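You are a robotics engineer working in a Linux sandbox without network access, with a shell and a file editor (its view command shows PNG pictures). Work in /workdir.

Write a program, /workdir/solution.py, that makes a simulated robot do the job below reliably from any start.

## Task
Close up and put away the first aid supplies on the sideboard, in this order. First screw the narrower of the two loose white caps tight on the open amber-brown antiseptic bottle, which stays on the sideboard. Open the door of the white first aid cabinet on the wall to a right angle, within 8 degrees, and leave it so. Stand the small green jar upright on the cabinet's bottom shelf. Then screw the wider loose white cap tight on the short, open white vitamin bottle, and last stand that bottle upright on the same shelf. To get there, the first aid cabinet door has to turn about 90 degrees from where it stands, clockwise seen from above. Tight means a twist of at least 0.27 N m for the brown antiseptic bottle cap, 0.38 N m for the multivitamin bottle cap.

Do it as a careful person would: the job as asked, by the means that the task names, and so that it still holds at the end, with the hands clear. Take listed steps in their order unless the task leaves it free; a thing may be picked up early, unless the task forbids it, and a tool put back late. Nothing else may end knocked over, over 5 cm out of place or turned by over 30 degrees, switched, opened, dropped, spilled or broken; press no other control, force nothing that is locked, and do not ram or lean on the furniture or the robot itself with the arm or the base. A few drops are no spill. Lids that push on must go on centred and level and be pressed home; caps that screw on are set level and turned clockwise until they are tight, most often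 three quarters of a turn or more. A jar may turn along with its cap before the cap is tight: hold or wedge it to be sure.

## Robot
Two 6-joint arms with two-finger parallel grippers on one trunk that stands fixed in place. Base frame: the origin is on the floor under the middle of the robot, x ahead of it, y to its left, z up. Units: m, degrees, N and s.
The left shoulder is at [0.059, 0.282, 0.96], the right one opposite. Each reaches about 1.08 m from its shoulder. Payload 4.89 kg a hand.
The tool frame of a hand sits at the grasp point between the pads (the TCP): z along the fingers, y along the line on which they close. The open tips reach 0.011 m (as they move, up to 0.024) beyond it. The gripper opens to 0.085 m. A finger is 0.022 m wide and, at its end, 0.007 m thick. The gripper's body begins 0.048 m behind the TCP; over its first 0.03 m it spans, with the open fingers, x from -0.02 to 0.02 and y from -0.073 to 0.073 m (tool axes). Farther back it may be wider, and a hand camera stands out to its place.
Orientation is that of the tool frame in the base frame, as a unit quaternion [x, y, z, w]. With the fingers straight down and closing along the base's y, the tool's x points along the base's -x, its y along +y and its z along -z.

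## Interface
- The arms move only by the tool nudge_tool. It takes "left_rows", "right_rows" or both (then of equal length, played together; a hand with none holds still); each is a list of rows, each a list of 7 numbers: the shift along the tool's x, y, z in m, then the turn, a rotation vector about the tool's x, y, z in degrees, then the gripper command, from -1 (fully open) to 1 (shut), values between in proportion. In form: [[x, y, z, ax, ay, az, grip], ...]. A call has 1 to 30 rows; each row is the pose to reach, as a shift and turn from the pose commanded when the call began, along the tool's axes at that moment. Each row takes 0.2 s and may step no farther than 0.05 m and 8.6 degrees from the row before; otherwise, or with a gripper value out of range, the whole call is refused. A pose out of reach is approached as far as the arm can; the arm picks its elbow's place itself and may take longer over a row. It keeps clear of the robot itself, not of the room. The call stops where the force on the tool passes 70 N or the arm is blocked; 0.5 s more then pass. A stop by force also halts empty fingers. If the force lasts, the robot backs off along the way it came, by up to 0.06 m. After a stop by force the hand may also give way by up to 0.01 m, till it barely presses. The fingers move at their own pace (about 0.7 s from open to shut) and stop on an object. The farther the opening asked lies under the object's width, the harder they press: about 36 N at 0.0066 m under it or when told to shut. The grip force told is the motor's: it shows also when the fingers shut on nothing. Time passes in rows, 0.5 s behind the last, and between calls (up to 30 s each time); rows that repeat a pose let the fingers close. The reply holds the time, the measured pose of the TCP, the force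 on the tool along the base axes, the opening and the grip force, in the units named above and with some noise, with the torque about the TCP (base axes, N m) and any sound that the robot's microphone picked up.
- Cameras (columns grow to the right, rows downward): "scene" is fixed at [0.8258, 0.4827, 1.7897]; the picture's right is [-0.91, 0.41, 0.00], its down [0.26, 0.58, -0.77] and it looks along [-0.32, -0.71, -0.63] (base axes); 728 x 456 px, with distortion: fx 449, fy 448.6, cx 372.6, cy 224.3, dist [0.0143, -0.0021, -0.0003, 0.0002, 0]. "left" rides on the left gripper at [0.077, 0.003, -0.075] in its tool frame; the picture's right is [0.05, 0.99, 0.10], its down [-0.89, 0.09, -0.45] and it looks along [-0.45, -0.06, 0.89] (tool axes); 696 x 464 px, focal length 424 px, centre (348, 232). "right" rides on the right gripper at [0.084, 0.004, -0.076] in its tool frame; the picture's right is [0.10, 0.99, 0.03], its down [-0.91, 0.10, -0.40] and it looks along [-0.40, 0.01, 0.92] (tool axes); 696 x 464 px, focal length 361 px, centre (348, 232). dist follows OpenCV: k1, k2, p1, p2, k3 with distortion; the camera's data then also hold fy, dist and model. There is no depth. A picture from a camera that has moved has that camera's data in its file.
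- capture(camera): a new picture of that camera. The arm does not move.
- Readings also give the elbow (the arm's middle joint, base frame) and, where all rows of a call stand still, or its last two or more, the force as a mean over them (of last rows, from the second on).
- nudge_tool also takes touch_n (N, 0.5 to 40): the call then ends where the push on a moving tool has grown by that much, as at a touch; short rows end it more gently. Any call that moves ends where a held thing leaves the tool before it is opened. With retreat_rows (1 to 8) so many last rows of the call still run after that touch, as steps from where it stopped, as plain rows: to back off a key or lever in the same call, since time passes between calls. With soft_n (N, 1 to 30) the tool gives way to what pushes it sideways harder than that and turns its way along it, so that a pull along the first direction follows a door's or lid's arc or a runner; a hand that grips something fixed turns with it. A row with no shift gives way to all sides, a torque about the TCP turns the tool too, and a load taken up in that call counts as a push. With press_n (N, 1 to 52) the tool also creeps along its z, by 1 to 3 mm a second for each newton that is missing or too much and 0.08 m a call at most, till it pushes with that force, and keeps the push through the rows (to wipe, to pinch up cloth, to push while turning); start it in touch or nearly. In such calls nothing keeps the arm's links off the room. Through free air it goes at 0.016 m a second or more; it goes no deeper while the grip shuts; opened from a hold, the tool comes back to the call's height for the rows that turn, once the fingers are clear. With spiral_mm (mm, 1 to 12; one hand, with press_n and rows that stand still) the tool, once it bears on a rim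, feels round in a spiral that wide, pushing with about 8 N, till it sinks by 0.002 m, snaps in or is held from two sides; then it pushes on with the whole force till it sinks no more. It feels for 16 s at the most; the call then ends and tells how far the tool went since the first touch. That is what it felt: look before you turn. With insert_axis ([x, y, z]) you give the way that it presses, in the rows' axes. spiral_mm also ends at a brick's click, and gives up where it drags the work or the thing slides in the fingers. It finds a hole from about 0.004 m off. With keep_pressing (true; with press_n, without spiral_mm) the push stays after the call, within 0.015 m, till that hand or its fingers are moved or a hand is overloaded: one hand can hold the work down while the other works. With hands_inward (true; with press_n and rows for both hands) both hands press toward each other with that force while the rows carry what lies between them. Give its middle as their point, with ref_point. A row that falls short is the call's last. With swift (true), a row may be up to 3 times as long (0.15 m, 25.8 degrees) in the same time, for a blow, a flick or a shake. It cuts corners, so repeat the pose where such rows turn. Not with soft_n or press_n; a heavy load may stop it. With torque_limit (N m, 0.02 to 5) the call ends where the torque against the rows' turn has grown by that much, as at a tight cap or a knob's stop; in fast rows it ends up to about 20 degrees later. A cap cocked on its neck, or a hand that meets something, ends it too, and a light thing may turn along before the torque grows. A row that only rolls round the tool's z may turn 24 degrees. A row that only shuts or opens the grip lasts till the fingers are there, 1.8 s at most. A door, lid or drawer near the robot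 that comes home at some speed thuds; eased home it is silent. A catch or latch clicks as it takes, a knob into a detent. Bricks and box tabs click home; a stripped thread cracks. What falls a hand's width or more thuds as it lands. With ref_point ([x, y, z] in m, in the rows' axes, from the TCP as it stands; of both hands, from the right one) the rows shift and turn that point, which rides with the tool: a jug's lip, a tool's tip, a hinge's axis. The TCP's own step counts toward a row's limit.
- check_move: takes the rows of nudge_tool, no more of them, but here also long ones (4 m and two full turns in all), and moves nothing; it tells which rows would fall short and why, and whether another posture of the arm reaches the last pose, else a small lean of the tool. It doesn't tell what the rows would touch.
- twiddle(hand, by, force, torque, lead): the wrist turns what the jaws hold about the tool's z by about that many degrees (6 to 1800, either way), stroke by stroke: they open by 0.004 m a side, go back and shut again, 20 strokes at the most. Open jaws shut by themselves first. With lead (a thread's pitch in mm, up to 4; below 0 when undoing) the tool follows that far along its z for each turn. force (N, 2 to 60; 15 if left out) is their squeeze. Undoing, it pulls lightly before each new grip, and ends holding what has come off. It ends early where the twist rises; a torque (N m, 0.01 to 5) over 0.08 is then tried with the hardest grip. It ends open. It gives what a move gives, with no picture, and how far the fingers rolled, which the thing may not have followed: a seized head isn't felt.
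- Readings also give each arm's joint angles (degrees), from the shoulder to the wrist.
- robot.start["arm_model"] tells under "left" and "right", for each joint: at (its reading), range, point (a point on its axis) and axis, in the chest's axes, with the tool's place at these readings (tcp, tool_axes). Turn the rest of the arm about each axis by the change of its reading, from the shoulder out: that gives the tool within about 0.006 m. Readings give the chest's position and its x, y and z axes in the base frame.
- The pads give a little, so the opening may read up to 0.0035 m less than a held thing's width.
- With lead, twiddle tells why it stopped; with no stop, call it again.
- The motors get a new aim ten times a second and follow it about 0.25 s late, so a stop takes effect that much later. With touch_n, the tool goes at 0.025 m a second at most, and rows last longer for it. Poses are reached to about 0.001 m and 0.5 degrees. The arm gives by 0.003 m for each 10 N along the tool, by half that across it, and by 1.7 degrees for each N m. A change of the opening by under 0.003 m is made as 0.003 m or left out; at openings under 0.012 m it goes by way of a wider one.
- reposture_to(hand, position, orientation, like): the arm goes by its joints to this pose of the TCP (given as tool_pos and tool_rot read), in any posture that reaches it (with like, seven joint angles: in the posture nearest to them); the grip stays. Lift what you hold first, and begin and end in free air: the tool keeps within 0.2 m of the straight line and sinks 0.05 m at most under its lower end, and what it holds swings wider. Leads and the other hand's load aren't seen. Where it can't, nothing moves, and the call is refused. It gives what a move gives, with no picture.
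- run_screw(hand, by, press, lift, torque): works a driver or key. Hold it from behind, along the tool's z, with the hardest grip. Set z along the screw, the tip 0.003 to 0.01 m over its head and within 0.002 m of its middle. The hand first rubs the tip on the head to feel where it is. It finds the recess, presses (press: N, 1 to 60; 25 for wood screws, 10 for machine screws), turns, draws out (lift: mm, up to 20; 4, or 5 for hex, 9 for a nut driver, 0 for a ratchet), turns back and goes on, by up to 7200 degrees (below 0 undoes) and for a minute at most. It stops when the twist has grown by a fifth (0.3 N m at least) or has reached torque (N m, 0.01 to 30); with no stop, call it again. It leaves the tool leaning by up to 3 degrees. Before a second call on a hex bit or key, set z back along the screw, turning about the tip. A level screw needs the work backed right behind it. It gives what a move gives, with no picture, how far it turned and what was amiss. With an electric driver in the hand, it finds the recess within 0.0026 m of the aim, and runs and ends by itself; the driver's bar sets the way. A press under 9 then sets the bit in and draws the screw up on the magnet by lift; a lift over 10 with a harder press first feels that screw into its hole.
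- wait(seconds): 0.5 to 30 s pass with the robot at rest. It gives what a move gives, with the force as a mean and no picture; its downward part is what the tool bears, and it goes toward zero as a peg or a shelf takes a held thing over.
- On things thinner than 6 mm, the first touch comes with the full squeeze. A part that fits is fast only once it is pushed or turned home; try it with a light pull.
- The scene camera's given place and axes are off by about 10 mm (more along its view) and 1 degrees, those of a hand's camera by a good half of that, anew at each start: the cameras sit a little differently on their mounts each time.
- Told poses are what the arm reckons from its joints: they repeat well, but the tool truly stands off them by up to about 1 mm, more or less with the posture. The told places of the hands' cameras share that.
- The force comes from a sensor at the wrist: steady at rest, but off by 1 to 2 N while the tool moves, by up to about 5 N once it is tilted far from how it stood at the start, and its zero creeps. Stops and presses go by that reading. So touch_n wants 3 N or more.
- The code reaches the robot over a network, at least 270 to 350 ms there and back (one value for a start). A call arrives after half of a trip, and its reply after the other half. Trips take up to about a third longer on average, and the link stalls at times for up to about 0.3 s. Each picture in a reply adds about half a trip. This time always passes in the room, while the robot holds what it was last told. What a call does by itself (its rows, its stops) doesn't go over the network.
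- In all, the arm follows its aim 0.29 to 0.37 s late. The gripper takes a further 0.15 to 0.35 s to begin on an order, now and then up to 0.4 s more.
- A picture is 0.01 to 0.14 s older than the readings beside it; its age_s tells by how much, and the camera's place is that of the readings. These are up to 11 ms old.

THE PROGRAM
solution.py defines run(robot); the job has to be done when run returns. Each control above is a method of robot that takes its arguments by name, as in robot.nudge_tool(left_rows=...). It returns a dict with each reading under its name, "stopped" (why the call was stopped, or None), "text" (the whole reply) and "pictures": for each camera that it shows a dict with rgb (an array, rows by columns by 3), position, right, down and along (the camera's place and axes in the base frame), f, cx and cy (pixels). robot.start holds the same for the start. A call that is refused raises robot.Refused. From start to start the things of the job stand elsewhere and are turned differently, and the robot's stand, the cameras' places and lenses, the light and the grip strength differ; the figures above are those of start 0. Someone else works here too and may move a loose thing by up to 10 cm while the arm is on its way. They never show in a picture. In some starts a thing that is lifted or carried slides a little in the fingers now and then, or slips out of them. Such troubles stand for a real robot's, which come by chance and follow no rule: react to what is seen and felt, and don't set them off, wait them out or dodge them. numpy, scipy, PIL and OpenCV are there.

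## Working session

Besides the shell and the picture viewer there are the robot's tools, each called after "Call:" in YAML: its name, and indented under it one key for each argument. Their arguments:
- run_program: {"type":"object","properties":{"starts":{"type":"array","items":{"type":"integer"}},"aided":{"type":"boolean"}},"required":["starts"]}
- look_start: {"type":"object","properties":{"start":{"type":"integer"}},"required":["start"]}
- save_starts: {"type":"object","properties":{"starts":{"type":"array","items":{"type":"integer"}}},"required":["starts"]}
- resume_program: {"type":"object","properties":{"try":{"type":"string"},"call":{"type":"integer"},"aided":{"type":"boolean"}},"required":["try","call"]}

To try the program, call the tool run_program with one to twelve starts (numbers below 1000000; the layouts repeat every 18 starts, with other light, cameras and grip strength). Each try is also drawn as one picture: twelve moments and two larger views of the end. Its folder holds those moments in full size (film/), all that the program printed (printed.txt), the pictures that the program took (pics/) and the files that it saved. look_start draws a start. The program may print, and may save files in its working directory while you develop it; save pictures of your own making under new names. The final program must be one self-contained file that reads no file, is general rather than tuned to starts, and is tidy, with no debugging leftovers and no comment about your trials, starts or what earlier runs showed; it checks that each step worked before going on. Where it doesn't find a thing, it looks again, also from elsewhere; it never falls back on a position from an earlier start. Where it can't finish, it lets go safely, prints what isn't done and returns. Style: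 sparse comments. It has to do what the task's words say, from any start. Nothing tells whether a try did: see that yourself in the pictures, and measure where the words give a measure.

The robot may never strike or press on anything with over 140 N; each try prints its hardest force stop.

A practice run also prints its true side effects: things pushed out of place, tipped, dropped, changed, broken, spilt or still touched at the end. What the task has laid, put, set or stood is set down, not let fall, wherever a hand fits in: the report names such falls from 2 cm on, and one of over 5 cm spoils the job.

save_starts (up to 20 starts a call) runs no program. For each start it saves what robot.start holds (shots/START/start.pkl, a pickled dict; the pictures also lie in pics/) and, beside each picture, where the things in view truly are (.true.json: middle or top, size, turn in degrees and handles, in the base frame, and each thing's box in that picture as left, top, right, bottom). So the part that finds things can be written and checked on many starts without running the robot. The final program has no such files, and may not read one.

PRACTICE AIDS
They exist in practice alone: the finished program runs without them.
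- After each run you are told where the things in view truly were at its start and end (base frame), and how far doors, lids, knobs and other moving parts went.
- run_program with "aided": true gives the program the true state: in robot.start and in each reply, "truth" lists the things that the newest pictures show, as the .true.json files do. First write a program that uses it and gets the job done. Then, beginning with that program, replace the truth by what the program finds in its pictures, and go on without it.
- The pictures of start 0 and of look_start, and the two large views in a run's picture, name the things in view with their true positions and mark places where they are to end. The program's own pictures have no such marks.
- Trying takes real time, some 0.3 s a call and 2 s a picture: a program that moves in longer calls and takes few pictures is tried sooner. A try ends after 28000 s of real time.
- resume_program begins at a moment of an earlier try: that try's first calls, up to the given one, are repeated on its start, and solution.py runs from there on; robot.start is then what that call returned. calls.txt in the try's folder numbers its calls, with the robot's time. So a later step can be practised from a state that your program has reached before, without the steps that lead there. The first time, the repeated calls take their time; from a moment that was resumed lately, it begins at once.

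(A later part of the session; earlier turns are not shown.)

```bash
cd /workdir && cat src/p5_motion.py src/p6_job.py
```

```text
# ---------------------------------------------------------------- robot control

class Driver:
    """Moves the arms and takes pictures, in terms of the room frame."""

    def __init__(self, robot):
        self.robot, start = robot, robot.start
        self.arms = [Arm(name, np.add(start["chest position"], start["arm_model"][name]["point"][0]))
                     for name in ("left", "right")]
        self.room = Room(np.eye(4))
        self.mounts, self.woods = {arm.name: np.eye(4) for arm in self.arms}, {}
        self.read(start)
        self.views = [self.as_view(arm, start["pictures"][arm.name]) for arm in self.arms]
        self.lenses = {arm.name: np.linalg.inv(arm.pose) @ view.pose
                       for arm, view in zip(self.arms, self.views)}
        for arm in self.arms:
            arm.aim = arm.pose

    def read(self, reply):
        for arm in self.arms:
            told = {key: np.array(reply[f"{arm.name}_{key}"], float)
                    for key in ("tool_pos", "tool_rot", "force", "torque", "width", "joint angles")}
            arm.pose = self.room.robot @ make_pose(Rotation.from_quat(told["tool_rot"]).as_matrix(),
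                                                   told["tool_pos"])
            arm.joints, arm.width = np.delete(told["joint angles"], 2) * DEG, float(told["width"])
            arm.force = self.room.robot[:3, :3] @ reply.get(f"{arm.name}_mean force", told["force"])
            arm.torque = self.room.robot[:3, :3] @ told["torque"]
        return reply

    def move_frame(self, origin):
        """Put the room frame at a pose that is given in the present room frame."""
        change = np.linalg.inv(origin)
        self.room = replace(self.room, robot=change @ self.room.robot)
        for arm in self.arms:
            arm.base, arm.pose, arm.aim = change @ arm.base, change @ arm.pose, change @ arm.aim
        for view in self.views:
            self.place(view)

    def other(self, arm):
        return self.arms[arm is self.arms[0]]

    def space(self, arm, width):
        other = self.other(arm)
        return Space(arm, self.room, width, other.balls(other.joints, tool_balls(round(other.width, 3))))

    def place(self, view):
        return view.place(self.room.robot, self.mounts[view.camera], self.woods.get(view.camera))

    def as_view(self, arm, picture):
        centres, radii = zip(*(a.balls(a.joints, tool_balls(round(a.width, 3))) for a in self.arms))
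        centres = apply(np.linalg.inv(self.room.robot), np.vstack(centres))
        return self.place(View(arm.name, picture, (centres, np.concatenate(radii))))

    def capture(self, arm):
        return self.as_view(arm, self.robot.capture(camera=arm.name)["pictures"][arm.name])

    def play(self, arm, poses, **options):
        """Send poses as rows. Tells whether a stop that the options ask for ended the move."""
        grip = float(np.clip(1 - 2 * arm.opening / OPEN, -1, 1))
        for part in np.array_split(np.array(poses), -(-len(poses) // 30)):
            steps = np.linalg.inv(arm.aim) @ part
            turns = Rotation.from_matrix(steps[:, :3, :3]).as_rotvec(degrees=True)
            rows = np.column_stack([steps[:, :3, 3], unwound(turns), np.full(len(part), grip)])
            reply = self.read(self.robot.nudge_tool(**{f"{arm.name}_rows": rows.tolist()}, **options))
            short = any("out of reach" in key for key in reply)
            arm.aim = arm.pose if reply["stopped"] or short or "press_n" in options else part[-1]
            if short:
                raise Trouble(f"the {arm.name} arm fell short of its aim")
            if reply["stopped"] and not options:
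                raise Trouble(reply["stopped"])
            if reply["stopped"]:
                return True
        return False

    def reposture(self, arm, joints):
        pose = np.linalg.inv(self.room.robot) @ arm.forward(joints)
        self.read(self.robot.reposture_to(
            hand=arm.name, position=pose[:3, 3].tolist(), like=np.insert(joints / DEG, 2, 0).tolist(),
            orientation=Rotation.from_matrix(pose[:3, :3]).as_quat().tolist()))
        arm.aim = arm.pose

    def set_opening(self, arm, opening):
        if opening != arm.opening:
            arm.opening = opening
            self.play(arm, [arm.aim])

    def follow(self, arm, joints):
        """Go through rows of joints and come to rest; singularities are crossed by the joints."""
        joints = np.vstack([joints, joints[-1], joints[-1]])
        singular = (np.abs(posture_measures(np.vstack([arm.joints, joints]))) < 0.95).any(-1)
        for jump, run in itertools.groupby(zip(singular[:-1] | singular[1:], joints), lambda row: row[0]):
            run = np.array([row for _, row in run])
            if jump:
                self.reposture(arm, run[-1])
            else:
                self.play(arm, arm.forward(run))
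        arm.aim = arm.pose
        if np.abs(arm.joints - joints[-1]).max() > 6 * DEG:
            raise Trouble(f"the {arm.name} arm took another posture than planned")

    def travel(self, arm, joints, opening):
        """Take the empty hand to these joints by a free way."""
        path = joint_path(self.space(arm, opening), arm.joints, joints)
        if path is None:
            raise Trouble(f"the {arm.name} arm finds no free way")
        arm.opening = opening
        self.follow(arm, paced(arm, path))

    def line(self, arm, *goals):
        self.play(arm, np.vstack([blend(a, b, eased(row_count(np.array([a, b]), 0.4)))
                                  for a, b in zip((arm.aim, *goals), goals)]))

    def creep(self, arm, goal, **options):
        count = int(np.linalg.norm(goal[:3, 3] - arm.aim[:3, 3]) / 0.0015) + 1
        return self.play(arm, blend(arm.aim, goal, np.linspace(0, 1, count + 1)[1:]), **options)

    def viewpoints(self, arm, eye, target, top):
        """Joints that bring the camera near a place, facing a target; the best come first."""
        count = 2500
        spread = np.linspace(0, 1, count)[:, None] ** 2
        eyes = eye + spread * (RANDOM.normal(size=(count, 3)) * (0.12, 0.12, 0.05)
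                               + 0.5 * RANDOM.random((count, 1)) * (arm.base[:3, 3] - eye) * (1, 1, 0))
        along = unit(target - eyes)
        right = unit(np.cross(along, top))
        roll = RANDOM.normal(size=count) * 0.9
        lens = make_pose(np.stack([right, np.cross(along, right), along], -1), eyes) @ yaw_pose(roll)
        past_fingers = small_pose([0, 0, 0, -7 * DEG, 0, 0])
        joints = arm.inverse(lens @ past_fingers @ np.linalg.inv(self.lenses[arm.name]), posture_of(arm.joints))
        cost = (np.linalg.norm(eyes - eye, axis=1) + 0.04 * np.abs(roll)
                + 0.01 * np.linalg.norm(joints - arm.joints, axis=1))
        free = self.space(arm, NARROW).clearance(joints) > 0.03
        return joints[free][np.argsort(cost[free])]

    def look(self, arm, eye, target, top):
        """A picture from about that place, with its upper edge towards `top`; None if out of reach."""
        for joints in self.viewpoints(arm, np.array(eye), np.array(target), np.array(top))[:60:20]:
            with suppress(Trouble):
                self.travel(arm, joints, NARROW)
                return self.capture(arm)
        return None

    def park(self, arm):
        if np.abs(arm.joints - arm.rest)[:3].max() > 2 * DEG:
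            self.travel(arm, arm.rest, NARROW)


def unwound(turns):
    """Rotation vectors in degrees that run on smoothly past a half turn."""
    turns = turns.copy()
    for k in range(1, len(turns)):
        around = turns[k] - 360 * unit(turns[k])
        if np.linalg.norm(around - turns[k - 1]) < np.linalg.norm(turns[k] - turns[k - 1]):
            turns[k] = around
    return turns


def paced(arm, path, to_joints=np.asarray, pace=1.0):
    """Rows of joints along the corner states of a path, slowing down at each corner."""
    rows = []
    for a, b in zip(path, path[1:]):
        fine = to_joints(np.linspace(a, b, 30))
        if np.isnan(fine).any():
            raise Trouble(f"the way leaves the {arm.name} arm's reach")
        count = row_count(arm.forward(fine), pace, 29 * np.abs(np.diff(fine, axis=0)).max())
        rows.extend(to_joints(a + (b - a) * eased(count)[:, None]))
    return np.array(rows)


def eased(count):
    speed = np.minimum(np.minimum(np.arange(count) + 1, np.arange(count)[::-1] + 0.4), 3)
    return np.cumsum(speed) / speed.sum()


def row_count(poses, pace, joint_sweep=0.0):
    steps = np.linalg.inv(poses[:-1]) @ poses[1:]
    way = len(steps) * np.linalg.norm(steps[:, :3, 3], axis=1).max()
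    turn = len(steps) * Rotation.from_matrix(steps[:, :3, :3]).magnitude().max()
    return int(max(way / 0.04, max(turn, joint_sweep) / (7.5 * DEG)) / pace) + 4


def blend(a, b, shares):
    turn = Rotation.from_matrix(a[:3, :3].T @ b[:3, :3]).as_rotvec()
    return make_pose(a[:3, :3] @ Rotation.from_rotvec(np.outer(shares, turn)).as_matrix(),
                     a[:3, 3] + np.outer(shares, b[:3, 3] - a[:3, 3]))


def resting_joints(arm, other, room):
    """A folded posture well away from the sideboard, the door's swing and the other arm's work."""
    joints = grid(np.arange(-150, 151, 10), [-45, -30], [70, 100], [0], [90], [0]) * DEG
    joints[:, 3] = joints[:, 1] + joints[:, 2]
    joints = joints[posture_measures(joints)[:, 1] > 1.5]
    centres, radii = arm.balls(joints, tool_balls(NARROW))
    lane = np.vstack([np.linspace(other.base[:3, 3], (-0.4, y, 0), 12) for y in (0, 0.45)])
    apart = np.minimum(np.linalg.norm(centres[..., None, :2] - lane[:, :2], axis=-1).min(-1) - 0.15,
                       box_distance(centres, (-0.52, -0.05, -9), (0, 0.55, 9))) - radii
    facing = arm.plane(joints[:, 0])[0] @ unit(((-0.2, 0.3, 0) - arm.base[:3, 3]) * (1, 1, 0))
    score = (np.minimum(apart, 0.2).mean(1) + np.minimum(apart[:, 3:].min(1), 0.15) + 0.01 * facing
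             + 20 * np.minimum(Space(arm, room, NARROW, None).clearance(joints), 0.04))
    return joints[score.argmax()]


# ---------------------------------------------------------------- the job

# Where each camera looks from, at what, and where the top of its picture points.
TABLE_LOOKS = {"left": (((-0.45, 0.75, 0.45), (-0.25, 0.65, 0), (-1, 0, 0)),
                        ((-0.36, 0.55, 0.42), (-0.2, 0.35, 0), (-0.5, 1, 0)),
                        ((-0.55, 0.35, 0.45), (-0.22, 0.33, 0), (-1, 0, 0)),
                        ((-0.38, 0.3, 0.42), (-0.12, 0.33, 0), (-1, -0.5, 0))),
               "right": (((-0.33, -0.1, 0.4), (-0.2, 0.15, 0), (-0.4, -1, 0)),
                         ((-0.38, 0.15, 0.45), (-0.26, 0.16, 0), (-1, 0, 0)),
                         ((-0.4, 0.45, 0.45), (-0.26, 0.48, 0), (-1, 0.5, 0)),
                         ((-0.6, 0.15, 0.38), (-0.2, 0.25, 0), (-1, 0, 0)))}
DOOR_LOOKS = {"left": ((-0.72, 0.45, 0.5), (-0.15, 0.2, 0.53), -LEFT),
              "right": ((-0.72, 0.0, 0.5), (-0.15, 0.2, 0.53), -LEFT)}


class Job(Driver):
    def __init__(self, robot):
        super().__init__(robot)
        self.loose = [BROWN, NARROW_CAP, JAR, VITAMIN, WIDE_CAP]
        self.trail = []

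    def tour(self, with_door=False):
        table, door = [], []
        for arm in self.arms:
            self.park(self.other(arm))
            table += [self.look(arm, *look) for look in TABLE_LOOKS[arm.name]]
            door += [self.look(arm, *DOOR_LOOKS[arm.name])] if with_door else []
        return list(filter(None, table)), list(filter(None, door))

    def survey(self):
        self.move_frame(find_sideboard(self.views))
        for arm in self.arms:
            arm.rest = resting_joints(arm, self.other(arm), self.room)
        table, door = self.tour(with_door=True)
        self.views = table + door
        self.mounts, points = calibrate(self.views)
        self.move_frame(np.eye(4))
        self.move_frame(refine_sideboard(self.views, points))
        self.woods = wood_tones(table)
        self.room = replace(self.room, hinge=find_cabinet(door))
        self.find_things([self.place(view) for view in table])

    def find_things(self, views):
        things = {shape: find_thing(views, shape) for shape in self.loose}
        things = {shape: foot for shape, foot in things.items() if foot is not None}
        shelved = {shape: foot for shape, foot in self.room.things.items() if shape not in self.loose}
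        self.room = replace(self.room, things=things | shelved, clutter=distance_field(map_clutter(views, things)))

    def plan(self, step, *details):
        """The moves of a step, after making the shifts that prepare it."""
        if missing := [shape.name for shape in self.loose if shape not in self.room.things]:
            raise Trouble(f"the {missing[0]} is not to be seen")
        plan = step(Planner(self.arms, self.room), *details)
        NOTE("plan", plan)
        if plan is None:
            raise Trouble("no free way was found")
        for move in plan[0]:
            self.transfer(move)
        return plan[1]

    def sight(self, arm, shape, foot):
        """Where the hand sees a thing that ought to stand at this place."""
        view = self.capture(arm)
        pose, agreement = fit_thing([view], shape, make_pose(place=foot), (0.007, 0.007, 0))
        filled = colour_score([view], shape, pose[None, :3, 3])[0][0]
        NOTE("sight", self, shape, pose, agreement, filled, foot)
        if agreement < 0.42:
            raise Trouble(f"the {shape.name} is not where it should be")
        return pose[:3, 3]

    def holds(self, arm, radius):
        return -0.006 < arm.width - 2 * radius < 0.004

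    def clasp(self, arm, radius, name):
        self.set_opening(arm, 2 * radius - SQUEEZE)
        if not self.holds(arm, radius):
            NOTE("clasp", arm.width, 2 * radius)
            raise Trouble(f"the {arm.name} hand has missed the {name}")

    def withdraw(self, hand, state):
        """Open the hand and draw it back as far as the way is free."""
        arm = hand.arm
        self.set_opening(arm, hand.opening)
        poses = arm.aim @ np.linalg.inv(hand.pose(state)) @ hand.pose(state, np.linspace(0, STANDOFF, 8))
        gaps = self.space(arm, hand.opening).clearance(arm.inverse(poses, posture_of(arm.joints)))
        free = np.logical_and.accumulate(gaps[1:] > max(min(gaps[0], 0) - 0.004, -0.03))
        if free.any():
            self.line(arm, poses[free.sum()])

    @contextmanager
    def hand_at(self, hand, state):
        """Move in from the standoff; let go and draw back afterwards, whatever happens."""
        try:
            self.line(hand.arm, hand.pose(state, STANDOFF - 0.02), hand.pose(state))
            yield state
        finally:
            self.withdraw(hand, state)

    def reach(self, move):
        grip = move.grip
        self.travel(grip.arm, grip.joints(move.start, STANDOFF), grip.opening)
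        foot = self.sight(grip.arm, grip.shape, self.room.things[grip.shape])
        return self.hand_at(grip, np.append(foot, move.start[3]))

    @contextmanager
    def carrying(self, move, state):
        """Grip a thing and carry it along its path; after trouble, it is brought back if still held."""
        arm, shape = move.grip.arm, move.grip.shape
        rows = np.vstack([paced(arm, *leg, pace=0.6) for leg in move.legs(state)])
        self.clasp(arm, shape.radius, shape.name)
        try:
            NOTE("held", self, move.grip)
            self.follow(arm, rows)
            NOTE("held", self, move.grip)
            yield
            if not self.holds(arm, shape.radius):
                raise Trouble(f"the {shape.name} has slipped out")
        except (Trouble, self.robot.Refused):
            NOTE("held", self, move.grip)
            self.read(self.robot.wait(seconds=0.5))
            if self.holds(arm, shape.radius):
                rows = rows[np.linalg.norm(rows - arm.joints, axis=1).argmin()::-1]
                self.line(arm, arm.forward(rows[0]))
                self.follow(arm, rows)
            raise

    def set_down(self, move, state):
        grip = move.grip
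        with self.carrying(move, state):
            touched = self.creep(grip.arm, grip.pose(raised(move.goal, -0.007)), touch_n=4)
        now = grip.state(grip.arm.pose, move.goal)
        NOTE("lower", touched, now - move.goal)
        self.room = self.room.with_thing(grip.shape, (*now[:2], move.goal[2]))
        if grip.shape.name == BROWN.name:
            self.trail = [earlier + (0, 0, 0, state[3] - now[3]) for earlier in self.trail + [state * (1, 1, 0, 0)]]
        return now

    def transfer(self, move):
        arm, shape = move.grip.arm, move.grip.shape
        self.park(self.other(arm))
        with self.reach(move) as state:
            self.set_down(move, state)
        self.room = self.room.with_thing(shape, self.sight(arm, shape, move.goal[:3]))

    def seat(self, thread, move, state):
        grip, arm, neck = move.grip, move.grip.arm, self.room.things[thread.bottle] + thread.seat * UP
        with self.carrying(move, state):
            held = grip.state(arm.pose, move.goal)[:3]
            goal = np.append(neck + held - self.sight(arm, thread.cap, held), move.goal[3])
            self.line(arm, grip.pose(raised(goal, thread.bottle.height - thread.seat + 0.008)))
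            self.creep(arm, grip.pose(raised(goal, -0.006)), touch_n=4)
            NOTE("touch", grip.state(arm.pose, goal) - goal)
            if grip.state(arm.pose, goal)[2] > goal[2] + 0.003:
                self.play(arm, [arm.aim] * 3, press_n=8, spiral_mm=7, insert_axis=(-arm.aim[2, :3]).tolist())
                NOTE("spiral", grip.state(arm.pose, goal) - goal)
            if abs(grip.state(arm.pose, goal)[2] - goal[2]) > 0.003:
                raise Trouble(f"the {thread.cap.name} does not go onto the neck")
        self.room = self.room.with_thing(thread.cap, neck)

    def screw(self, thread, move, state):
        grip, arm, turned = move.grip, move.grip.arm, 0
        helix = np.array([0, 0, -PITCH / (2 * np.pi), -1])
        while True:
            self.clasp(arm, thread.cap.radius, thread.cap.name)
            idle = arm.torque[2]
            stroke = state + np.outer(np.arange(0, move.start[3] - move.goal[3] + DEG, 5 * DEG)[1:], helix)
            stopped = self.play(arm, grip.pose(stroke), torque_limit=0.2)
            now = grip.state(arm.pose, stroke[len(stroke) // 2])
            turned += state[3] - now[3]
            if stopped or arm.torque[2] - idle > 0.2:
                for _ in range(10):
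                    if arm.torque[2] - idle > 2 * thread.twist:
                        NOTE("tight", round(turned / DEG), now[2].round(4), (arm.torque[2] - idle).round(2))
                        return
                    self.play(arm, [yaw_pose(-2 * DEG, now[:3]) @ shifted(arm.aim, -now[:3])])
            if turned > 6 * np.pi:
                raise Trouble(f"the {thread.cap.name} does not get tight")
            self.set_opening(arm, grip.opening)
            state = raised(state, helix[2] * (state[3] - now[3]))
            self.follow(arm, paced(arm, [now, state], grip.joints))

    def cap(self, thread):
        bring, fetch, turn = self.plan(Planner.capping, thread)
        holder, bottle = bring.grip.arm, thread.bottle
        self.park(self.other(holder))
        with self.reach(bring) as state:
            if bring.path:
                state = self.set_down(bring, state)
                self.set_opening(holder, bring.grip.opening)
            self.clasp(holder, bottle.radius, bottle.name)
            self.room = self.room.with_thing(bottle, bring.grip.state(holder.pose, state)[:3] * (1, 1, 0))
            with self.reach(fetch) as lying:
                self.seat(thread, fetch, lying)
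            with self.reach(turn) as seated:
                self.screw(thread, turn, seated)
            self.loose = [shape for shape in self.loose if shape not in (bottle, thread.cap)] + [thread.closed]
            self.room = self.room.with_thing(thread.closed, self.room.things[bottle]).without(bottle, thread.cap)
            if bottle is BROWN and bring.path:
                self.park(self.other(holder))
                self.set_down(bring.undone(thread.closed), state)

    def put_back(self):
        """Return the antiseptic bottle to its place and heading, by way of earlier places if need be."""
        bottle = BROWN_THREAD.closed
        for _ in range(3):
            if not self.trail or (np.linalg.norm(self.room.things[bottle] - self.trail[0][:3]) < 0.03
                                  and abs(wrapped(self.trail[0][3])) < 15 * DEG):
                return
            self.transfer(*self.plan(Planner.returning, bottle, self.trail))
        raise Trouble(f"the {bottle.name} is not back in its place")

    def swing_door(self, swing, states):
        arm = swing.arm
        self.park(self.other(arm))
        self.travel(arm, swing.joints(states[0], STANDOFF), swing.opening)
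        with self.hand_at(swing, states[0]):
            if not swing.pushes:
                self.clasp(arm, KNOB_RADIUS, "knob")
            shares = eased(3 * len(states) + 4) * (len(states) - 1)
            rows = np.column_stack([np.interp(shares, range(len(states)), column) for column in states.T])
            self.play(arm, swing.pose(rows))
            NOTE("door", arm.width, arm.force)
            self.room = replace(self.room, door=states[-1, 0])

    def check_door(self):
        for arm in self.arms[::-1]:
            self.park(self.other(arm))
            if view := self.look(arm, *OPEN_DOOR_LOOK):
                self.room = replace(self.room, door=find_door_angle([view], self.room.hinge, 52 * DEG, 53 * DEG))
                NOTE("angle", (self.room.door / DEG).round(1), view.eye.round(2))
                return
        raise Trouble("the door cannot be seen")

    def open_door(self):
        target = 91 * DEG
        while abs(self.room.door - target) > 3 * DEG:
            swing = Planner(self.arms, self.room).opening(target)
            if swing is None:
                raise Trouble("no hand can swing the door")
            NOTE("swing", swing[0].arm.name, swing[0].posture, swing[0].pushes, (swing[1][[0, -1]] / DEG).round().tolist())
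            self.swing_door(*swing)
            self.check_door()

    def check_shelf(self):
        self.park(self.arms[0])
        self.look(self.arms[1], *SHELF_LOOK)

    def shelve(self, shape, later=None):
        self.transfer(*self.plan(Planner.shelving, shape, later))
        self.loose.remove(shape)

    def look_again(self):
        for arm in self.arms:
            self.park(arm)
        self.room = replace(self.room, clutter=None)
        self.find_things(self.tour()[0])

    def steps(self):
        return (("the survey", self.survey),
                ("capping the antiseptic bottle", lambda: BROWN in self.loose and self.cap(BROWN_THREAD)),
                ("putting the antiseptic bottle back", self.put_back),
                ("opening the cabinet", self.open_door),
                ("looking at the shelf", self.check_shelf),
                ("putting the green jar away", lambda: self.shelve(JAR, VITAMIN_THREAD.closed)),
                ("capping the vitamin bottle", lambda: VITAMIN in self.loose and self.cap(VITAMIN_THREAD)),
                ("putting the vitamin bottle away", lambda: self.shelve(VITAMIN_THREAD.closed)))

    def attempt(self, step):
        for left in range(ATTEMPTS, 0, -1):
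            try:
                if left < ATTEMPTS and self.room.hinge is not None:
                    self.look_again()
                return step()
            except (Trouble, self.robot.Refused) as trouble:
                NOTE("trouble", self, trouble)
                if left == 1:
                    raise


SQUEEZE, ATTEMPTS = 0.013, 3
OPEN_DOOR_LOOK = ((-0.75, -0.05, 0.5), (-0.25, 0.33, 0.5), -LEFT)
SHELF_LOOK = ((-0.5, 0.2, 0.44), (-0.08, 0.25, 0.37), -LEFT)
```

```bash
cd /workdir && cat src/p2_pictures.py src/p3_things.py
```

```text
# ---------------------------------------------------------------- pictures

class View:
    """A picture together with the pose of its camera in the room."""

    def __init__(self, camera, picture, robot_balls):
        self.camera, self.rgb, self.robot_balls = camera, np.asarray(picture["rgb"], np.uint8), robot_balls
        self.focal, self.centre = picture["f"], np.array([picture["cx"], picture["cy"]]) - 0.5
        axes = np.column_stack([picture[k] for k in ("right", "down", "along")])
        self.told = make_pose(Rotation.from_matrix(axes).as_matrix(), picture["position"])
        self.pose = self.wood = self.unmasked = None

    def place(self, robot, mount, wood):
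        """Set the camera's pose and its tones of the wood, and mask what the robot may hide."""
        self.pose, self.wood = robot @ self.told @ mount, wood
        self.unmasked = np.ones(self.rgb.shape[:2], np.float32)
        turn = np.linspace(0, 2 * np.pi, 16)[:, None]
        for centre, radius in zip(apply(robot, self.robot_balls[0]), self.robot_balls[1] + 0.001):
            way = centre - self.eye
            if way @ self.pose[:3, 2] > 0.01 and np.linalg.norm(way) > 1.1 * radius:
                across = unit(np.cross(way, self.pose[:3, 0]))
                wide = radius / np.sqrt(1 - radius ** 2 / (way @ way))
                rim = centre + wide * (np.cos(turn) * across + np.sin(turn) * unit(np.cross(way, across)))
                cv2.fillPoly(self.unmasked, [np.clip(self.project(rim), -9999, 9999).astype(np.int32)], 0)
        return self

    @property
    def eye(self):
        return self.pose[:3, 3]

    def project(self, points):
        local = (points - self.eye) @ self.pose[:3, :3]
        return self.centre + self.focal * local[..., :2] / np.maximum(local[..., 2:], 1e-4)

    def rays(self, pixels, pose=None):
        flat = (pixels - self.centre) / self.focal
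        return unit(vector(flat[..., 0], flat[..., 1], 1)) @ (self.pose if pose is None else pose)[:3, :3].T

    def sees(self, pixels):
        return sample(self.unmasked, pixels) > 0.99

    @cached_property
    def tones(self):
        """Logarithms of brightness, of red over green and of blue over green."""
        r, g, b = cv2.split(np.log(cv2.GaussianBlur(self.rgb.astype(np.float32), (0, 0), 0.8) + 4))
        return cv2.merge([(r + g + b) / 3, r - g, b - g])

    @cached_property
    def colours(self):
        """How well each pixel fits each colour, judged against the wood to cancel the light."""
        light, red, blue = cv2.split(cv2.GaussianBlur(self.tones, (0, 0), 0.8) - self.wood)
        pale, warm = 1.7 * blue - 3.8 * red, red - blue
        green = ramp(-red - blue, 0.45, 0.8) * ramp(-red, 0.3, 0.45)
        return {"wood": ramp(pale, 0.38, 0.24) * ramp(warm, 0.25, 0.18) * ramp(light, 0.55, 0.4), "green": green,
                "white": ramp(pale, 0.45, 0.75) * ramp(light, -0.3, 0.4) * (1 - green),
                "amber": ramp(warm, 0.25, 0.42) * ramp(red, 0, 0.1)}

    @cached_property
    def features(self):
        light = self.tones[..., 0] - cv2.GaussianBlur(self.tones[..., 0], (0, 0), 12)
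        finder = cv2.SIFT_create(2500, contrastThreshold=0.012, enable_precise_upscale=True)
        points, looks = finder.detectAndCompute((128 + 127 * np.tanh(2.5 * light)).astype(np.uint8),
                                                self.unmasked.astype(np.uint8))
        if looks is None:
            return np.zeros((2, 2)), np.zeros((2, 128))
        return np.array([p.pt for p in points]), np.sqrt(looks / looks.sum(1, keepdims=True))


def sample(image, pixels):
    """Interpolated values of an image at any array of (column, row); zero outside."""
    flat = np.clip(np.nan_to_num(pixels), -9, 9999).reshape(-1, 2).astype(np.float32)
    padded = np.pad(flat, ((0, 1000 - len(flat) % 1000), (0, 0))).reshape(-1, 1000, 2)
    values = cv2.remap(image, padded, None, cv2.INTER_LINEAR)
    return values.reshape((-1,) + image.shape[2:])[:len(flat)].reshape(pixels.shape[:-1] + image.shape[2:])


def ramp(value, start, end):
    return np.clip((value - start) / (end - start), 0, 1)


def scan(score, best, *stages):
    """Best parameters on ever finer grids; each stage gives the spreads and the step."""
    for spreads, step in stages:
        tries = best + grid(*[np.arange(-spread, spread + step / 2, step) for spread in spreads])
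        best = tries[np.argmax(score(tries))]
    return best


def cross_rays(eye_a, rays_a, eye_b, rays_b):
    """Angle by which two rays miss each other, their depths, and their meeting point."""
    normal = np.cross(rays_a, rays_b)
    size = np.linalg.norm(normal, axis=-1) + 1e-9
    depth_a = np.sum(np.cross(eye_b - eye_a, rays_b) * normal, -1) / size ** 2
    depth_b = np.sum(np.cross(eye_b - eye_a, rays_a) * normal, -1) / size ** 2
    miss = normal @ (eye_b - eye_a) / size / (np.hypot(depth_a, depth_b) + 1e-9)
    middle = (eye_a + rays_a * depth_a[..., None] + eye_b + rays_b * depth_b[..., None]) / 2
    return miss, np.minimum(depth_a, depth_b), middle


def match(a, b):
    """Pixels at which two views show the same details."""
    (pixels_a, looks_a), (pixels_b, looks_b) = a.features, b.features
    unlike = 1 - looks_a @ looks_b.T
    partner = unlike.argmin(1)
    best, second = np.partition(unlike, 1, axis=1)[:, :2].T
    miss, depth, _ = cross_rays(a.eye, a.rays(pixels_a), b.eye, b.rays(pixels_b[partner]))
    good = ((unlike.argmin(0)[partner] == np.arange(len(partner))) & (best < 0.72 * second)
            & (np.abs(miss) < 0.04) & (depth > 0.15) & (depth < 2.5))
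    return pixels_a[good], pixels_b[partner[good]]


def calibrate(views):
    """How each hand camera truly sits on its mount, and the points that the views agree on."""
    pairs = [(a, b, *match(a, b)) for a, b in itertools.combinations(views, 2)]
    pairs = [pair for pair in pairs if len(pair[2]) > 8]
    if len(pairs) < 3:
        raise Trouble("the pictures have too little in common")
    expected = np.tile([0.006] * 3 + [0.01] * 3, 2)

    def mounts(x):
        return {"left": small_pose(x[:6]), "right": small_pose(x[6:])}

    def crossings(x):
        mount = mounts(x)
        for a, b, pixels_a, pixels_b in pairs:
            at_a, at_b = a.pose @ mount[a.camera], b.pose @ mount[b.camera]
            yield cross_rays(at_a[:3, 3], a.rays(pixels_a, at_a), at_b[:3, 3], b.rays(pixels_b, at_b))

    def errors(x):
        return np.concatenate([400 * miss for miss, _, _ in crossings(x)] + [0.4 * x / expected])

    x = np.zeros(12)
    for scale in (3, 1, 0.5):
        x = least_squares(errors, x, loss="cauchy", f_scale=scale, x_scale=expected, ftol=1e-6).x
    return mounts(x), np.concatenate([point[np.abs(miss) < 0.002] for miss, _, point in crossings(x)])


def edge_strength(view, points, normals):
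    """Change of tone across an outline, one value per point; NaN where it is not in view."""
    pixels = view.project(points)
    step = unit(view.project(points + 0.001 * normals) - pixels)
    change = np.linalg.norm(sample(view.tones, pixels + step) - sample(view.tones, pixels - step), axis=-1)
    return np.where(view.sees(pixels + 2 * step) & view.sees(pixels - 2 * step), change, np.nan)


def edge_score(view, points, normals):
    return np.nan_to_num(np.tanh(4 * edge_strength(view, points, normals)) - 0.25)


def edge_offsets(view, points, normals):
    """For each point: how far out the nearby edge lies, its strength, and the size of a pixel."""
    pixel = np.linalg.norm(points - view.eye, axis=1) / view.focal
    step = np.maximum(0.5 * pixel, 0.0002)
    across = points[:, None] + (np.arange(-7, 8) * step[:, None])[..., None] * normals[:, None]
    profile = edge_strength(view, across, normals[:, None])
    peak = np.nan_to_num(profile).argmax(1)
    before, top, after = np.take_along_axis(profile, np.clip(peak, 1, 13)[:, None] + (-1, 0, 1), 1).T
    offset = (peak - 7 + 0.5 * (after - before) / (np.abs(2 * top - before - after) + 1e-6)) * step
    strength = (top - profile.min(1)) * (np.abs(peak - 7) < 7)
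    return np.nan_to_num(offset), strength, pixel


def fit_edges(outlines, motions):
    """Amounts of small motions that lay outlines on the edges seen, and the share that agrees.

    An outline is (view, points, normals); `motions` gives each point's velocity for each motion.
    """
    offset, strength, pixel = map(np.concatenate, zip(*(edge_offsets(*outline) for outline in outlines)))
    slopes = np.vstack([np.sum(motions(points) * normals[:, None], -1) for _, points, normals in outlines])
    slopes = np.column_stack([slopes, np.ones(len(slopes))])
    noise = np.hypot(0.6 * pixel, 0.0003)
    clear = ramp(np.nan_to_num(strength), 0.03, 0.12)
    amounts = np.zeros(slopes.shape[1])
    for scale in (3, 2, 1, 1, 1):
        weight = clear / (noise ** 2 + ((offset - slopes @ amounts) / scale) ** 2)
        normal = slopes.T * weight @ slopes + np.eye(len(amounts)) / 0.001 ** 2
        amounts = np.linalg.solve(normal, slopes.T * weight @ offset)
    agrees = clear * (np.abs(offset - slopes @ amounts) < 2 * noise)
    return amounts[:-1], agrees.sum() / (np.isfinite(strength).sum() + 10)


# ---------------------------------------------------------------- sideboard and cabinet

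def find_sideboard(views):
    """Rough pose of the sideboard's back right corner: where its box covers the most wood."""
    eyes, rays, votes = [], [], []
    for view in views:
        pixels = grid(np.arange(5, view.rgb.shape[1], 12), np.arange(5, view.rgb.shape[0], 12))
        pixels = pixels[view.sees(pixels)]
        tones = sample(cv2.medianBlur(view.tones, 5), pixels)
        warmth = 2 * tones[:, 1] - tones[:, 2]
        votes.append(ramp(warmth - np.percentile(warmth, 20), 0.15, 0.45) - 0.35)
        rays.append(view.rays(pixels))
        eyes.append(np.broadcast_to(view.eye, rays[-1].shape))
    eyes, rays, votes = map(np.concatenate, (eyes, rays, votes))

    def best_end(yaw, wall, ends):
        eye, ray = apply(yaw_pose(-yaw), eyes), apply(yaw_pose(-yaw), rays) + 1e-9
        deep = np.sort((np.array([[wall - TABLE_DEPTH], [wall]]) - eye[:, 0]) / ray[:, 0], 0)
        high = np.sort((np.array([[0.05], [USUAL_TABLE_HEIGHT]]) - eye[:, 2]) / ray[:, 2], 0)
        span = np.array([np.maximum(np.maximum(deep[0], high[0]), 0), np.minimum(deep[1], high[1])])
        hit = span[0] < span[1]
        along = np.sort(eye[hit, 1] + span[:, hit] * ray[hit, 1], 0)
        scores = ((along[1] > ends[:, None]) & (along[0] < ends[:, None] + TABLE_LENGTH)) @ votes[hit]
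        return scores.max(), yaw, wall, ends[scores.argmax()]

    score, yaw, wall, end = 0, 0, 1, 0
    for turn, far, aside, count in ((1.5, 0.4, 1.4, 41), (0.12, 0.06, 0.1, 17)):
        steps = np.linspace(-1, 1, count)
        score, yaw, wall, end = max(best_end(a, b, end + aside * steps)
                                    for a, b in grid(yaw + turn * steps, wall + far * steps[::2]))
    if score < 100 or score < 0.6 * np.maximum(votes, 0).sum():
        raise Trouble("the sideboard is not in sight")
    return yaw_pose(yaw) @ make_pose(place=(wall, end, USUAL_TABLE_HEIGHT))


def refine_sideboard(views, points):
    """Exact pose of the sideboard's corner within the rough room frame."""
    over = (box_distance(points, (-TABLE_DEPTH, 0, -0.05), (0, TABLE_LENGTH, 0.05)) < 0)
    heights = points[over, 2]
    if len(heights) < 30:
        raise Trouble("the sideboard's top shows too little detail")
    level = heights[(np.abs(heights - heights[:, None]) < 0.002).sum(1).argmax()]
    level = np.median(heights[np.abs(heights - level) < 0.003])
    back, end = vector(0, np.linspace(0.01, 0.9, 60), 0), vector(np.linspace(-0.4, -0.01, 30), 0, 0)
    outline = np.vstack([back, end, back - TABLE_DEPTH * AHEAD])
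    normals = np.repeat([AHEAD, LEFT, AHEAD], [60, 30, 60], 0)
    weights = np.repeat([1, 1, 0.2], [60, 30, 60])

    def score(tries):
        moved = apply(yaw_pose(tries[:, :1], vector(tries[:, 1:2], tries[:, 2:], level)), outline)
        return sum(edge_score(v, moved, normals) @ weights for v in views)

    yaw, x, y = scan(score, np.zeros(3), ((0.09, 0.06, 0), 0.003), ((0, 0, 0.07), 0.002),
                     ((0.004, 0.003, 0.003), 0.001))
    return yaw_pose(yaw, (x, y, level))


def door_outline(hinge, angle, view):
    """The view, with points and outward normals of the door's face and knob as seen in it."""
    pose = yaw_pose(-angle, hinge)
    eye = apply(np.linalg.inv(pose), view.eye)
    face = DOOR_THICKNESS * (eye[0] > 0)
    across, high = np.linspace(-DOOR_WIDTH + 0.01, -0.01, 40), np.linspace(0.01, DOOR_HEIGHT - 0.01, 40)
    points = np.vstack([vector(face, across, 0), vector(face, across, DOOR_HEIGHT),
                        vector(face, -DOOR_WIDTH, high), vector(face, 0, high)])
    tangents = np.repeat([-LEFT, LEFT, UP, -UP], 40, 0) * -np.sign(eye[0])
    normals = unit(np.cross(tangents, eye - points))
    if eye[0] < 0:
        aside = unit(np.cross(eye - KNOB, UP))
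        rim = circle(1, 0, 60)[:, :2] @ [aside, unit(np.cross(eye - KNOB, aside))]
        points, normals = np.vstack([points, KNOB + KNOB_RADIUS * rim]), np.vstack([normals, rim])
    return view, apply(pose, points), normals @ pose[:3, :3].T


def find_cabinet(views):
    """Foot of the hinge of the shut door that bears the green lettering."""
    spots = grid([-CABINET_DEPTH], np.linspace(-0.5, 1.5, 500), np.linspace(0.4, 1.2, 200)).reshape(500, 200, 3)
    green, seen = 0, 0.1
    for view in views:
        tint = view.tones[..., 1] + view.tones[..., 2]
        pixels = view.project(spots)
        green = green + sample(ramp(cv2.blur(tint, (41, 41)) - tint, 0.06, 0.16), pixels) * view.sees(pixels)
        seen = seen + view.sees(pixels)
    band = ndimage.uniform_filter(green / seen, (47, 7)) - ndimage.uniform_filter(green / seen, (47, 35))
    if band.max() < 0.06:
        raise Trouble("the first aid cabinet is not in sight")
    hinge = spots.reshape(-1, 3)[band.argmax()] - LETTERING
    outlines = [door_outline(hinge, 0, view) for view in views]

    def score(tries):
        return sum(edge_score(view, points + tries[:, None], normals).sum(1) for view, points, normals in outlines)

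    hinge = hinge + scan(score, np.zeros(3), ((0, 0.06, 0.01), 0.001))
    shift, agreement = fit_edges([door_outline(hinge, 0, view) for view in views], lambda _: np.eye(3)[1:])
    DEBUG.append((band.max() * 100, agreement, spots.reshape(-1, 3)[band.argmax()] - LETTERING))
    if agreement < 0.3:
        raise Trouble("the cabinet's outline is unclear")
    return hinge + (0, *shift)


def find_door_angle(views, hinge, guess, spread):
    angles = guess + np.arange(-spread, spread, 0.2 * DEG)
    scores = [sum(edge_score(*door_outline(hinge, angle, view)).sum() for view in views) for angle in angles]
    return angles[np.argmax(scores)]


# ---------------------------------------------------------------- things on the sideboard

def wood_tones(views):
    """The tones of the sideboard's top in each camera."""
    spots, tones = grid(np.arange(-0.4, 0, 0.01), np.arange(0.02, 0.6, 0.01), [0]), {}
    for view in views:
        pixels = view.project(spots)
        tones.setdefault(view.camera, []).extend(sample(view.tones, pixels[view.sees(pixels)]))
    return {camera: np.median(seen, 0) for camera, seen in tones.items()}


def outline_of(shape, pose, view):
    """The view, with points and outward normals of the outline that a round thing has in it."""
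    eye = apply(np.linalg.inv(pose), view.eye)
    radii, heights = np.array(shape.outline).T
    outward, upward = np.r_[0, np.diff(heights), 0], np.r_[-1, -np.diff(radii), 1]
    points, tangents = [], []
    for k, (radius, height) in enumerate(shape.outline):
        ring = circle(radius, height, 48)
        around = unit(ring * (1, 1, 0))
        below, above = (np.sum((outward[j] * around + upward[j] * UP) * (eye - ring), 1) > 0 for j in (k, k + 1))
        points.append(ring[below != above])
        tangents.append(np.cross(UP, around[below != above]) * np.where(above, 1, -1)[below != above, None])
        if k and abs(share := (radius - upward[k] / outward[k] * (eye[2] - height)) / np.hypot(*eye[:2])) < 1:
            for side in (-1, 1):
                turn = yaw_pose(np.arctan2(eye[1], eye[0]) + side * np.arccos(share))
                low, high = apply(turn, vector(radii[k - 1:k + 1], 0, heights[k - 1:k + 1]))
                points.append(np.linspace(low, high, int(np.linalg.norm(high - low) / 0.002) + 2)[1:-1])
                tangents.append(np.broadcast_to(side * (high - low), points[-1].shape))
    points, tangents = np.vstack(points), np.vstack(tangents)
    sight = unit(eye - points)
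    way = points[:, None] + np.arange(0.003, 0.07, 0.003)[:, None] * sight[:, None]
    shown = (np.hypot(way[..., 0], way[..., 1]) > shape.radius_at(way[..., 2]) - 0.0003).all(1)
    return view, apply(pose, points[shown]), unit(np.cross(tangents, sight))[shown] @ pose[:3, :3].T


def colour_score(views, shape, feet):
    """For each place: how well the thing's colour fills its body there, and ends around it."""
    levels = np.linspace(shape.coloured_from + 0.004, 0.8 * shape.height, 3)
    body = np.vstack([circle(0.7 * shape.radius_at(z), z, 6) for z in levels])
    air = np.vstack([circle(shape.radius_at(z) + 0.012, z, 8) for z in (0, shape.height)]
                    + [circle(0.005, shape.height + 0.03, 4)])
    shares = []
    for points in (body, air):
        total, count = 0, 0.2 * len(points)
        for view in views:
            pixels = view.project(feet[:, None] + points)
            seen = view.sees(pixels)
            total = total + (sample(view.colours[shape.colour], pixels) * seen).sum(1)
            count = count + seen.sum(1)
        shares.append(total / count)
    return shares[0], 1 - shares[1]


def fit_thing(views, shape, pose, spreads):
    """Pose of a thing near a guess, shifted along the guess's axes, and how well its outline fits."""
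    outlines = [outline_of(shape, pose, view) for view in views]

    def score(tries):
        return sum(edge_score(view, points + (tries @ pose[:3, :3].T)[:, None], normals).sum(1)
                   for view, points, normals in outlines)

    pose = pose @ make_pose(place=scan(score, np.zeros(3), (spreads, 0.0008)))
    axes = pose[:3, :3].T[np.flatnonzero(spreads)]
    for _ in range(2):
        amounts, agreement = fit_edges([outline_of(shape, pose, view) for view in views], lambda _: axes)
        pose = shifted(pose, amounts @ axes)
    return pose, agreement


def find_thing(views, shape, near=None, within=0.13):
    """Foot of a thing that stands upright on the sideboard or near a place; None if not seen."""
    if near is None:
        feet = grid(np.arange(-TABLE_DEPTH, 0, 0.006), np.arange(0, 0.85, 0.006), [0])
    else:
        feet = near + grid(*[np.linspace(-within, within, 45)] * 2, [0])
    filled, ended = colour_score(views, shape, feet)
    score, found = filled ** 2 * ended * (filled > 0.45), []
    while len(found) < 6 and score.max() > 0.05:
        foot = feet[score.argmax()]
        score[np.linalg.norm(feet - foot, axis=1) < 0.016] = 0
        pose, agreement = fit_thing(views, shape, make_pose(place=foot), (0.008, 0.008, 0))
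        filled, ended = colour_score(views, shape, pose[None, :3, 3])
        found.append((agreement * filled[0] * ramp(ended[0], 0.1, 0.4), tuple(pose[:3, 3])))
    DEBUG.append(sorted(found)[::-1])
    quality, foot = max(found, default=(0, None))
    return np.array(foot) if quality > (0.55 if shape.height < 0.03 else 0.4) else None


def map_clutter(views, things):
    """Which cells over the sideboard may hold something other than the known things."""
    cells = (FIELD_CORNER + CELL * grid(*map(np.arange, FIELD_CELLS))).reshape(*FIELD_CELLS, 3).astype(np.float32)
    votes = 0
    for view in views:
        bare = cv2.morphologyEx(view.colours["wood"] * view.unmasked, cv2.MORPH_OPEN, np.ones((5, 5)))
        _, patches, sizes, _ = cv2.connectedComponentsWithStats(np.uint8(bare > 0.3))
        votes = votes + sample(bare * (sizes[patches, cv2.CC_STAT_AREA] > 3000), view.project(cells))
    doubtful, ground = votes < 0.8, cells[:, :, 0]
    gap = np.min([post_distance(ground, foot, shape.radius, 1) for shape, foot in things.items()], 0)
    covered = (ndimage.binary_fill_holes(doubtful[:, :, 0] | doubtful[:, :, 1]) & (gap > 0.008)
               & (box_distance(ground, (0.006 - TABLE_DEPTH, 0.006, -1), (-0.006, 9, 1)) < 0))
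    solid = ndimage.binary_opening(covered, iterations=3)
    aside = ndimage.distance_transform_edt(~solid) * CELL
    tops = np.logical_and.accumulate(doubtful, 2).sum(2) * CELL * solid
    tops = np.minimum(ndimage.maximum_filter(tops, 13), TALLEST_CLUTTER)
    heights = cells[0, 0, :, 2]
    overhang = np.interp(heights, (0, 0.1, 0.15), (0.002, 0.01, 0.025))
    filled = doubtful & (heights <= tops[..., None]) & (aside[..., None] <= overhang)
    filled[:, :, :3] |= (covered & (gap > 0.02))[..., None]
    return filled


DEBUG = []
```

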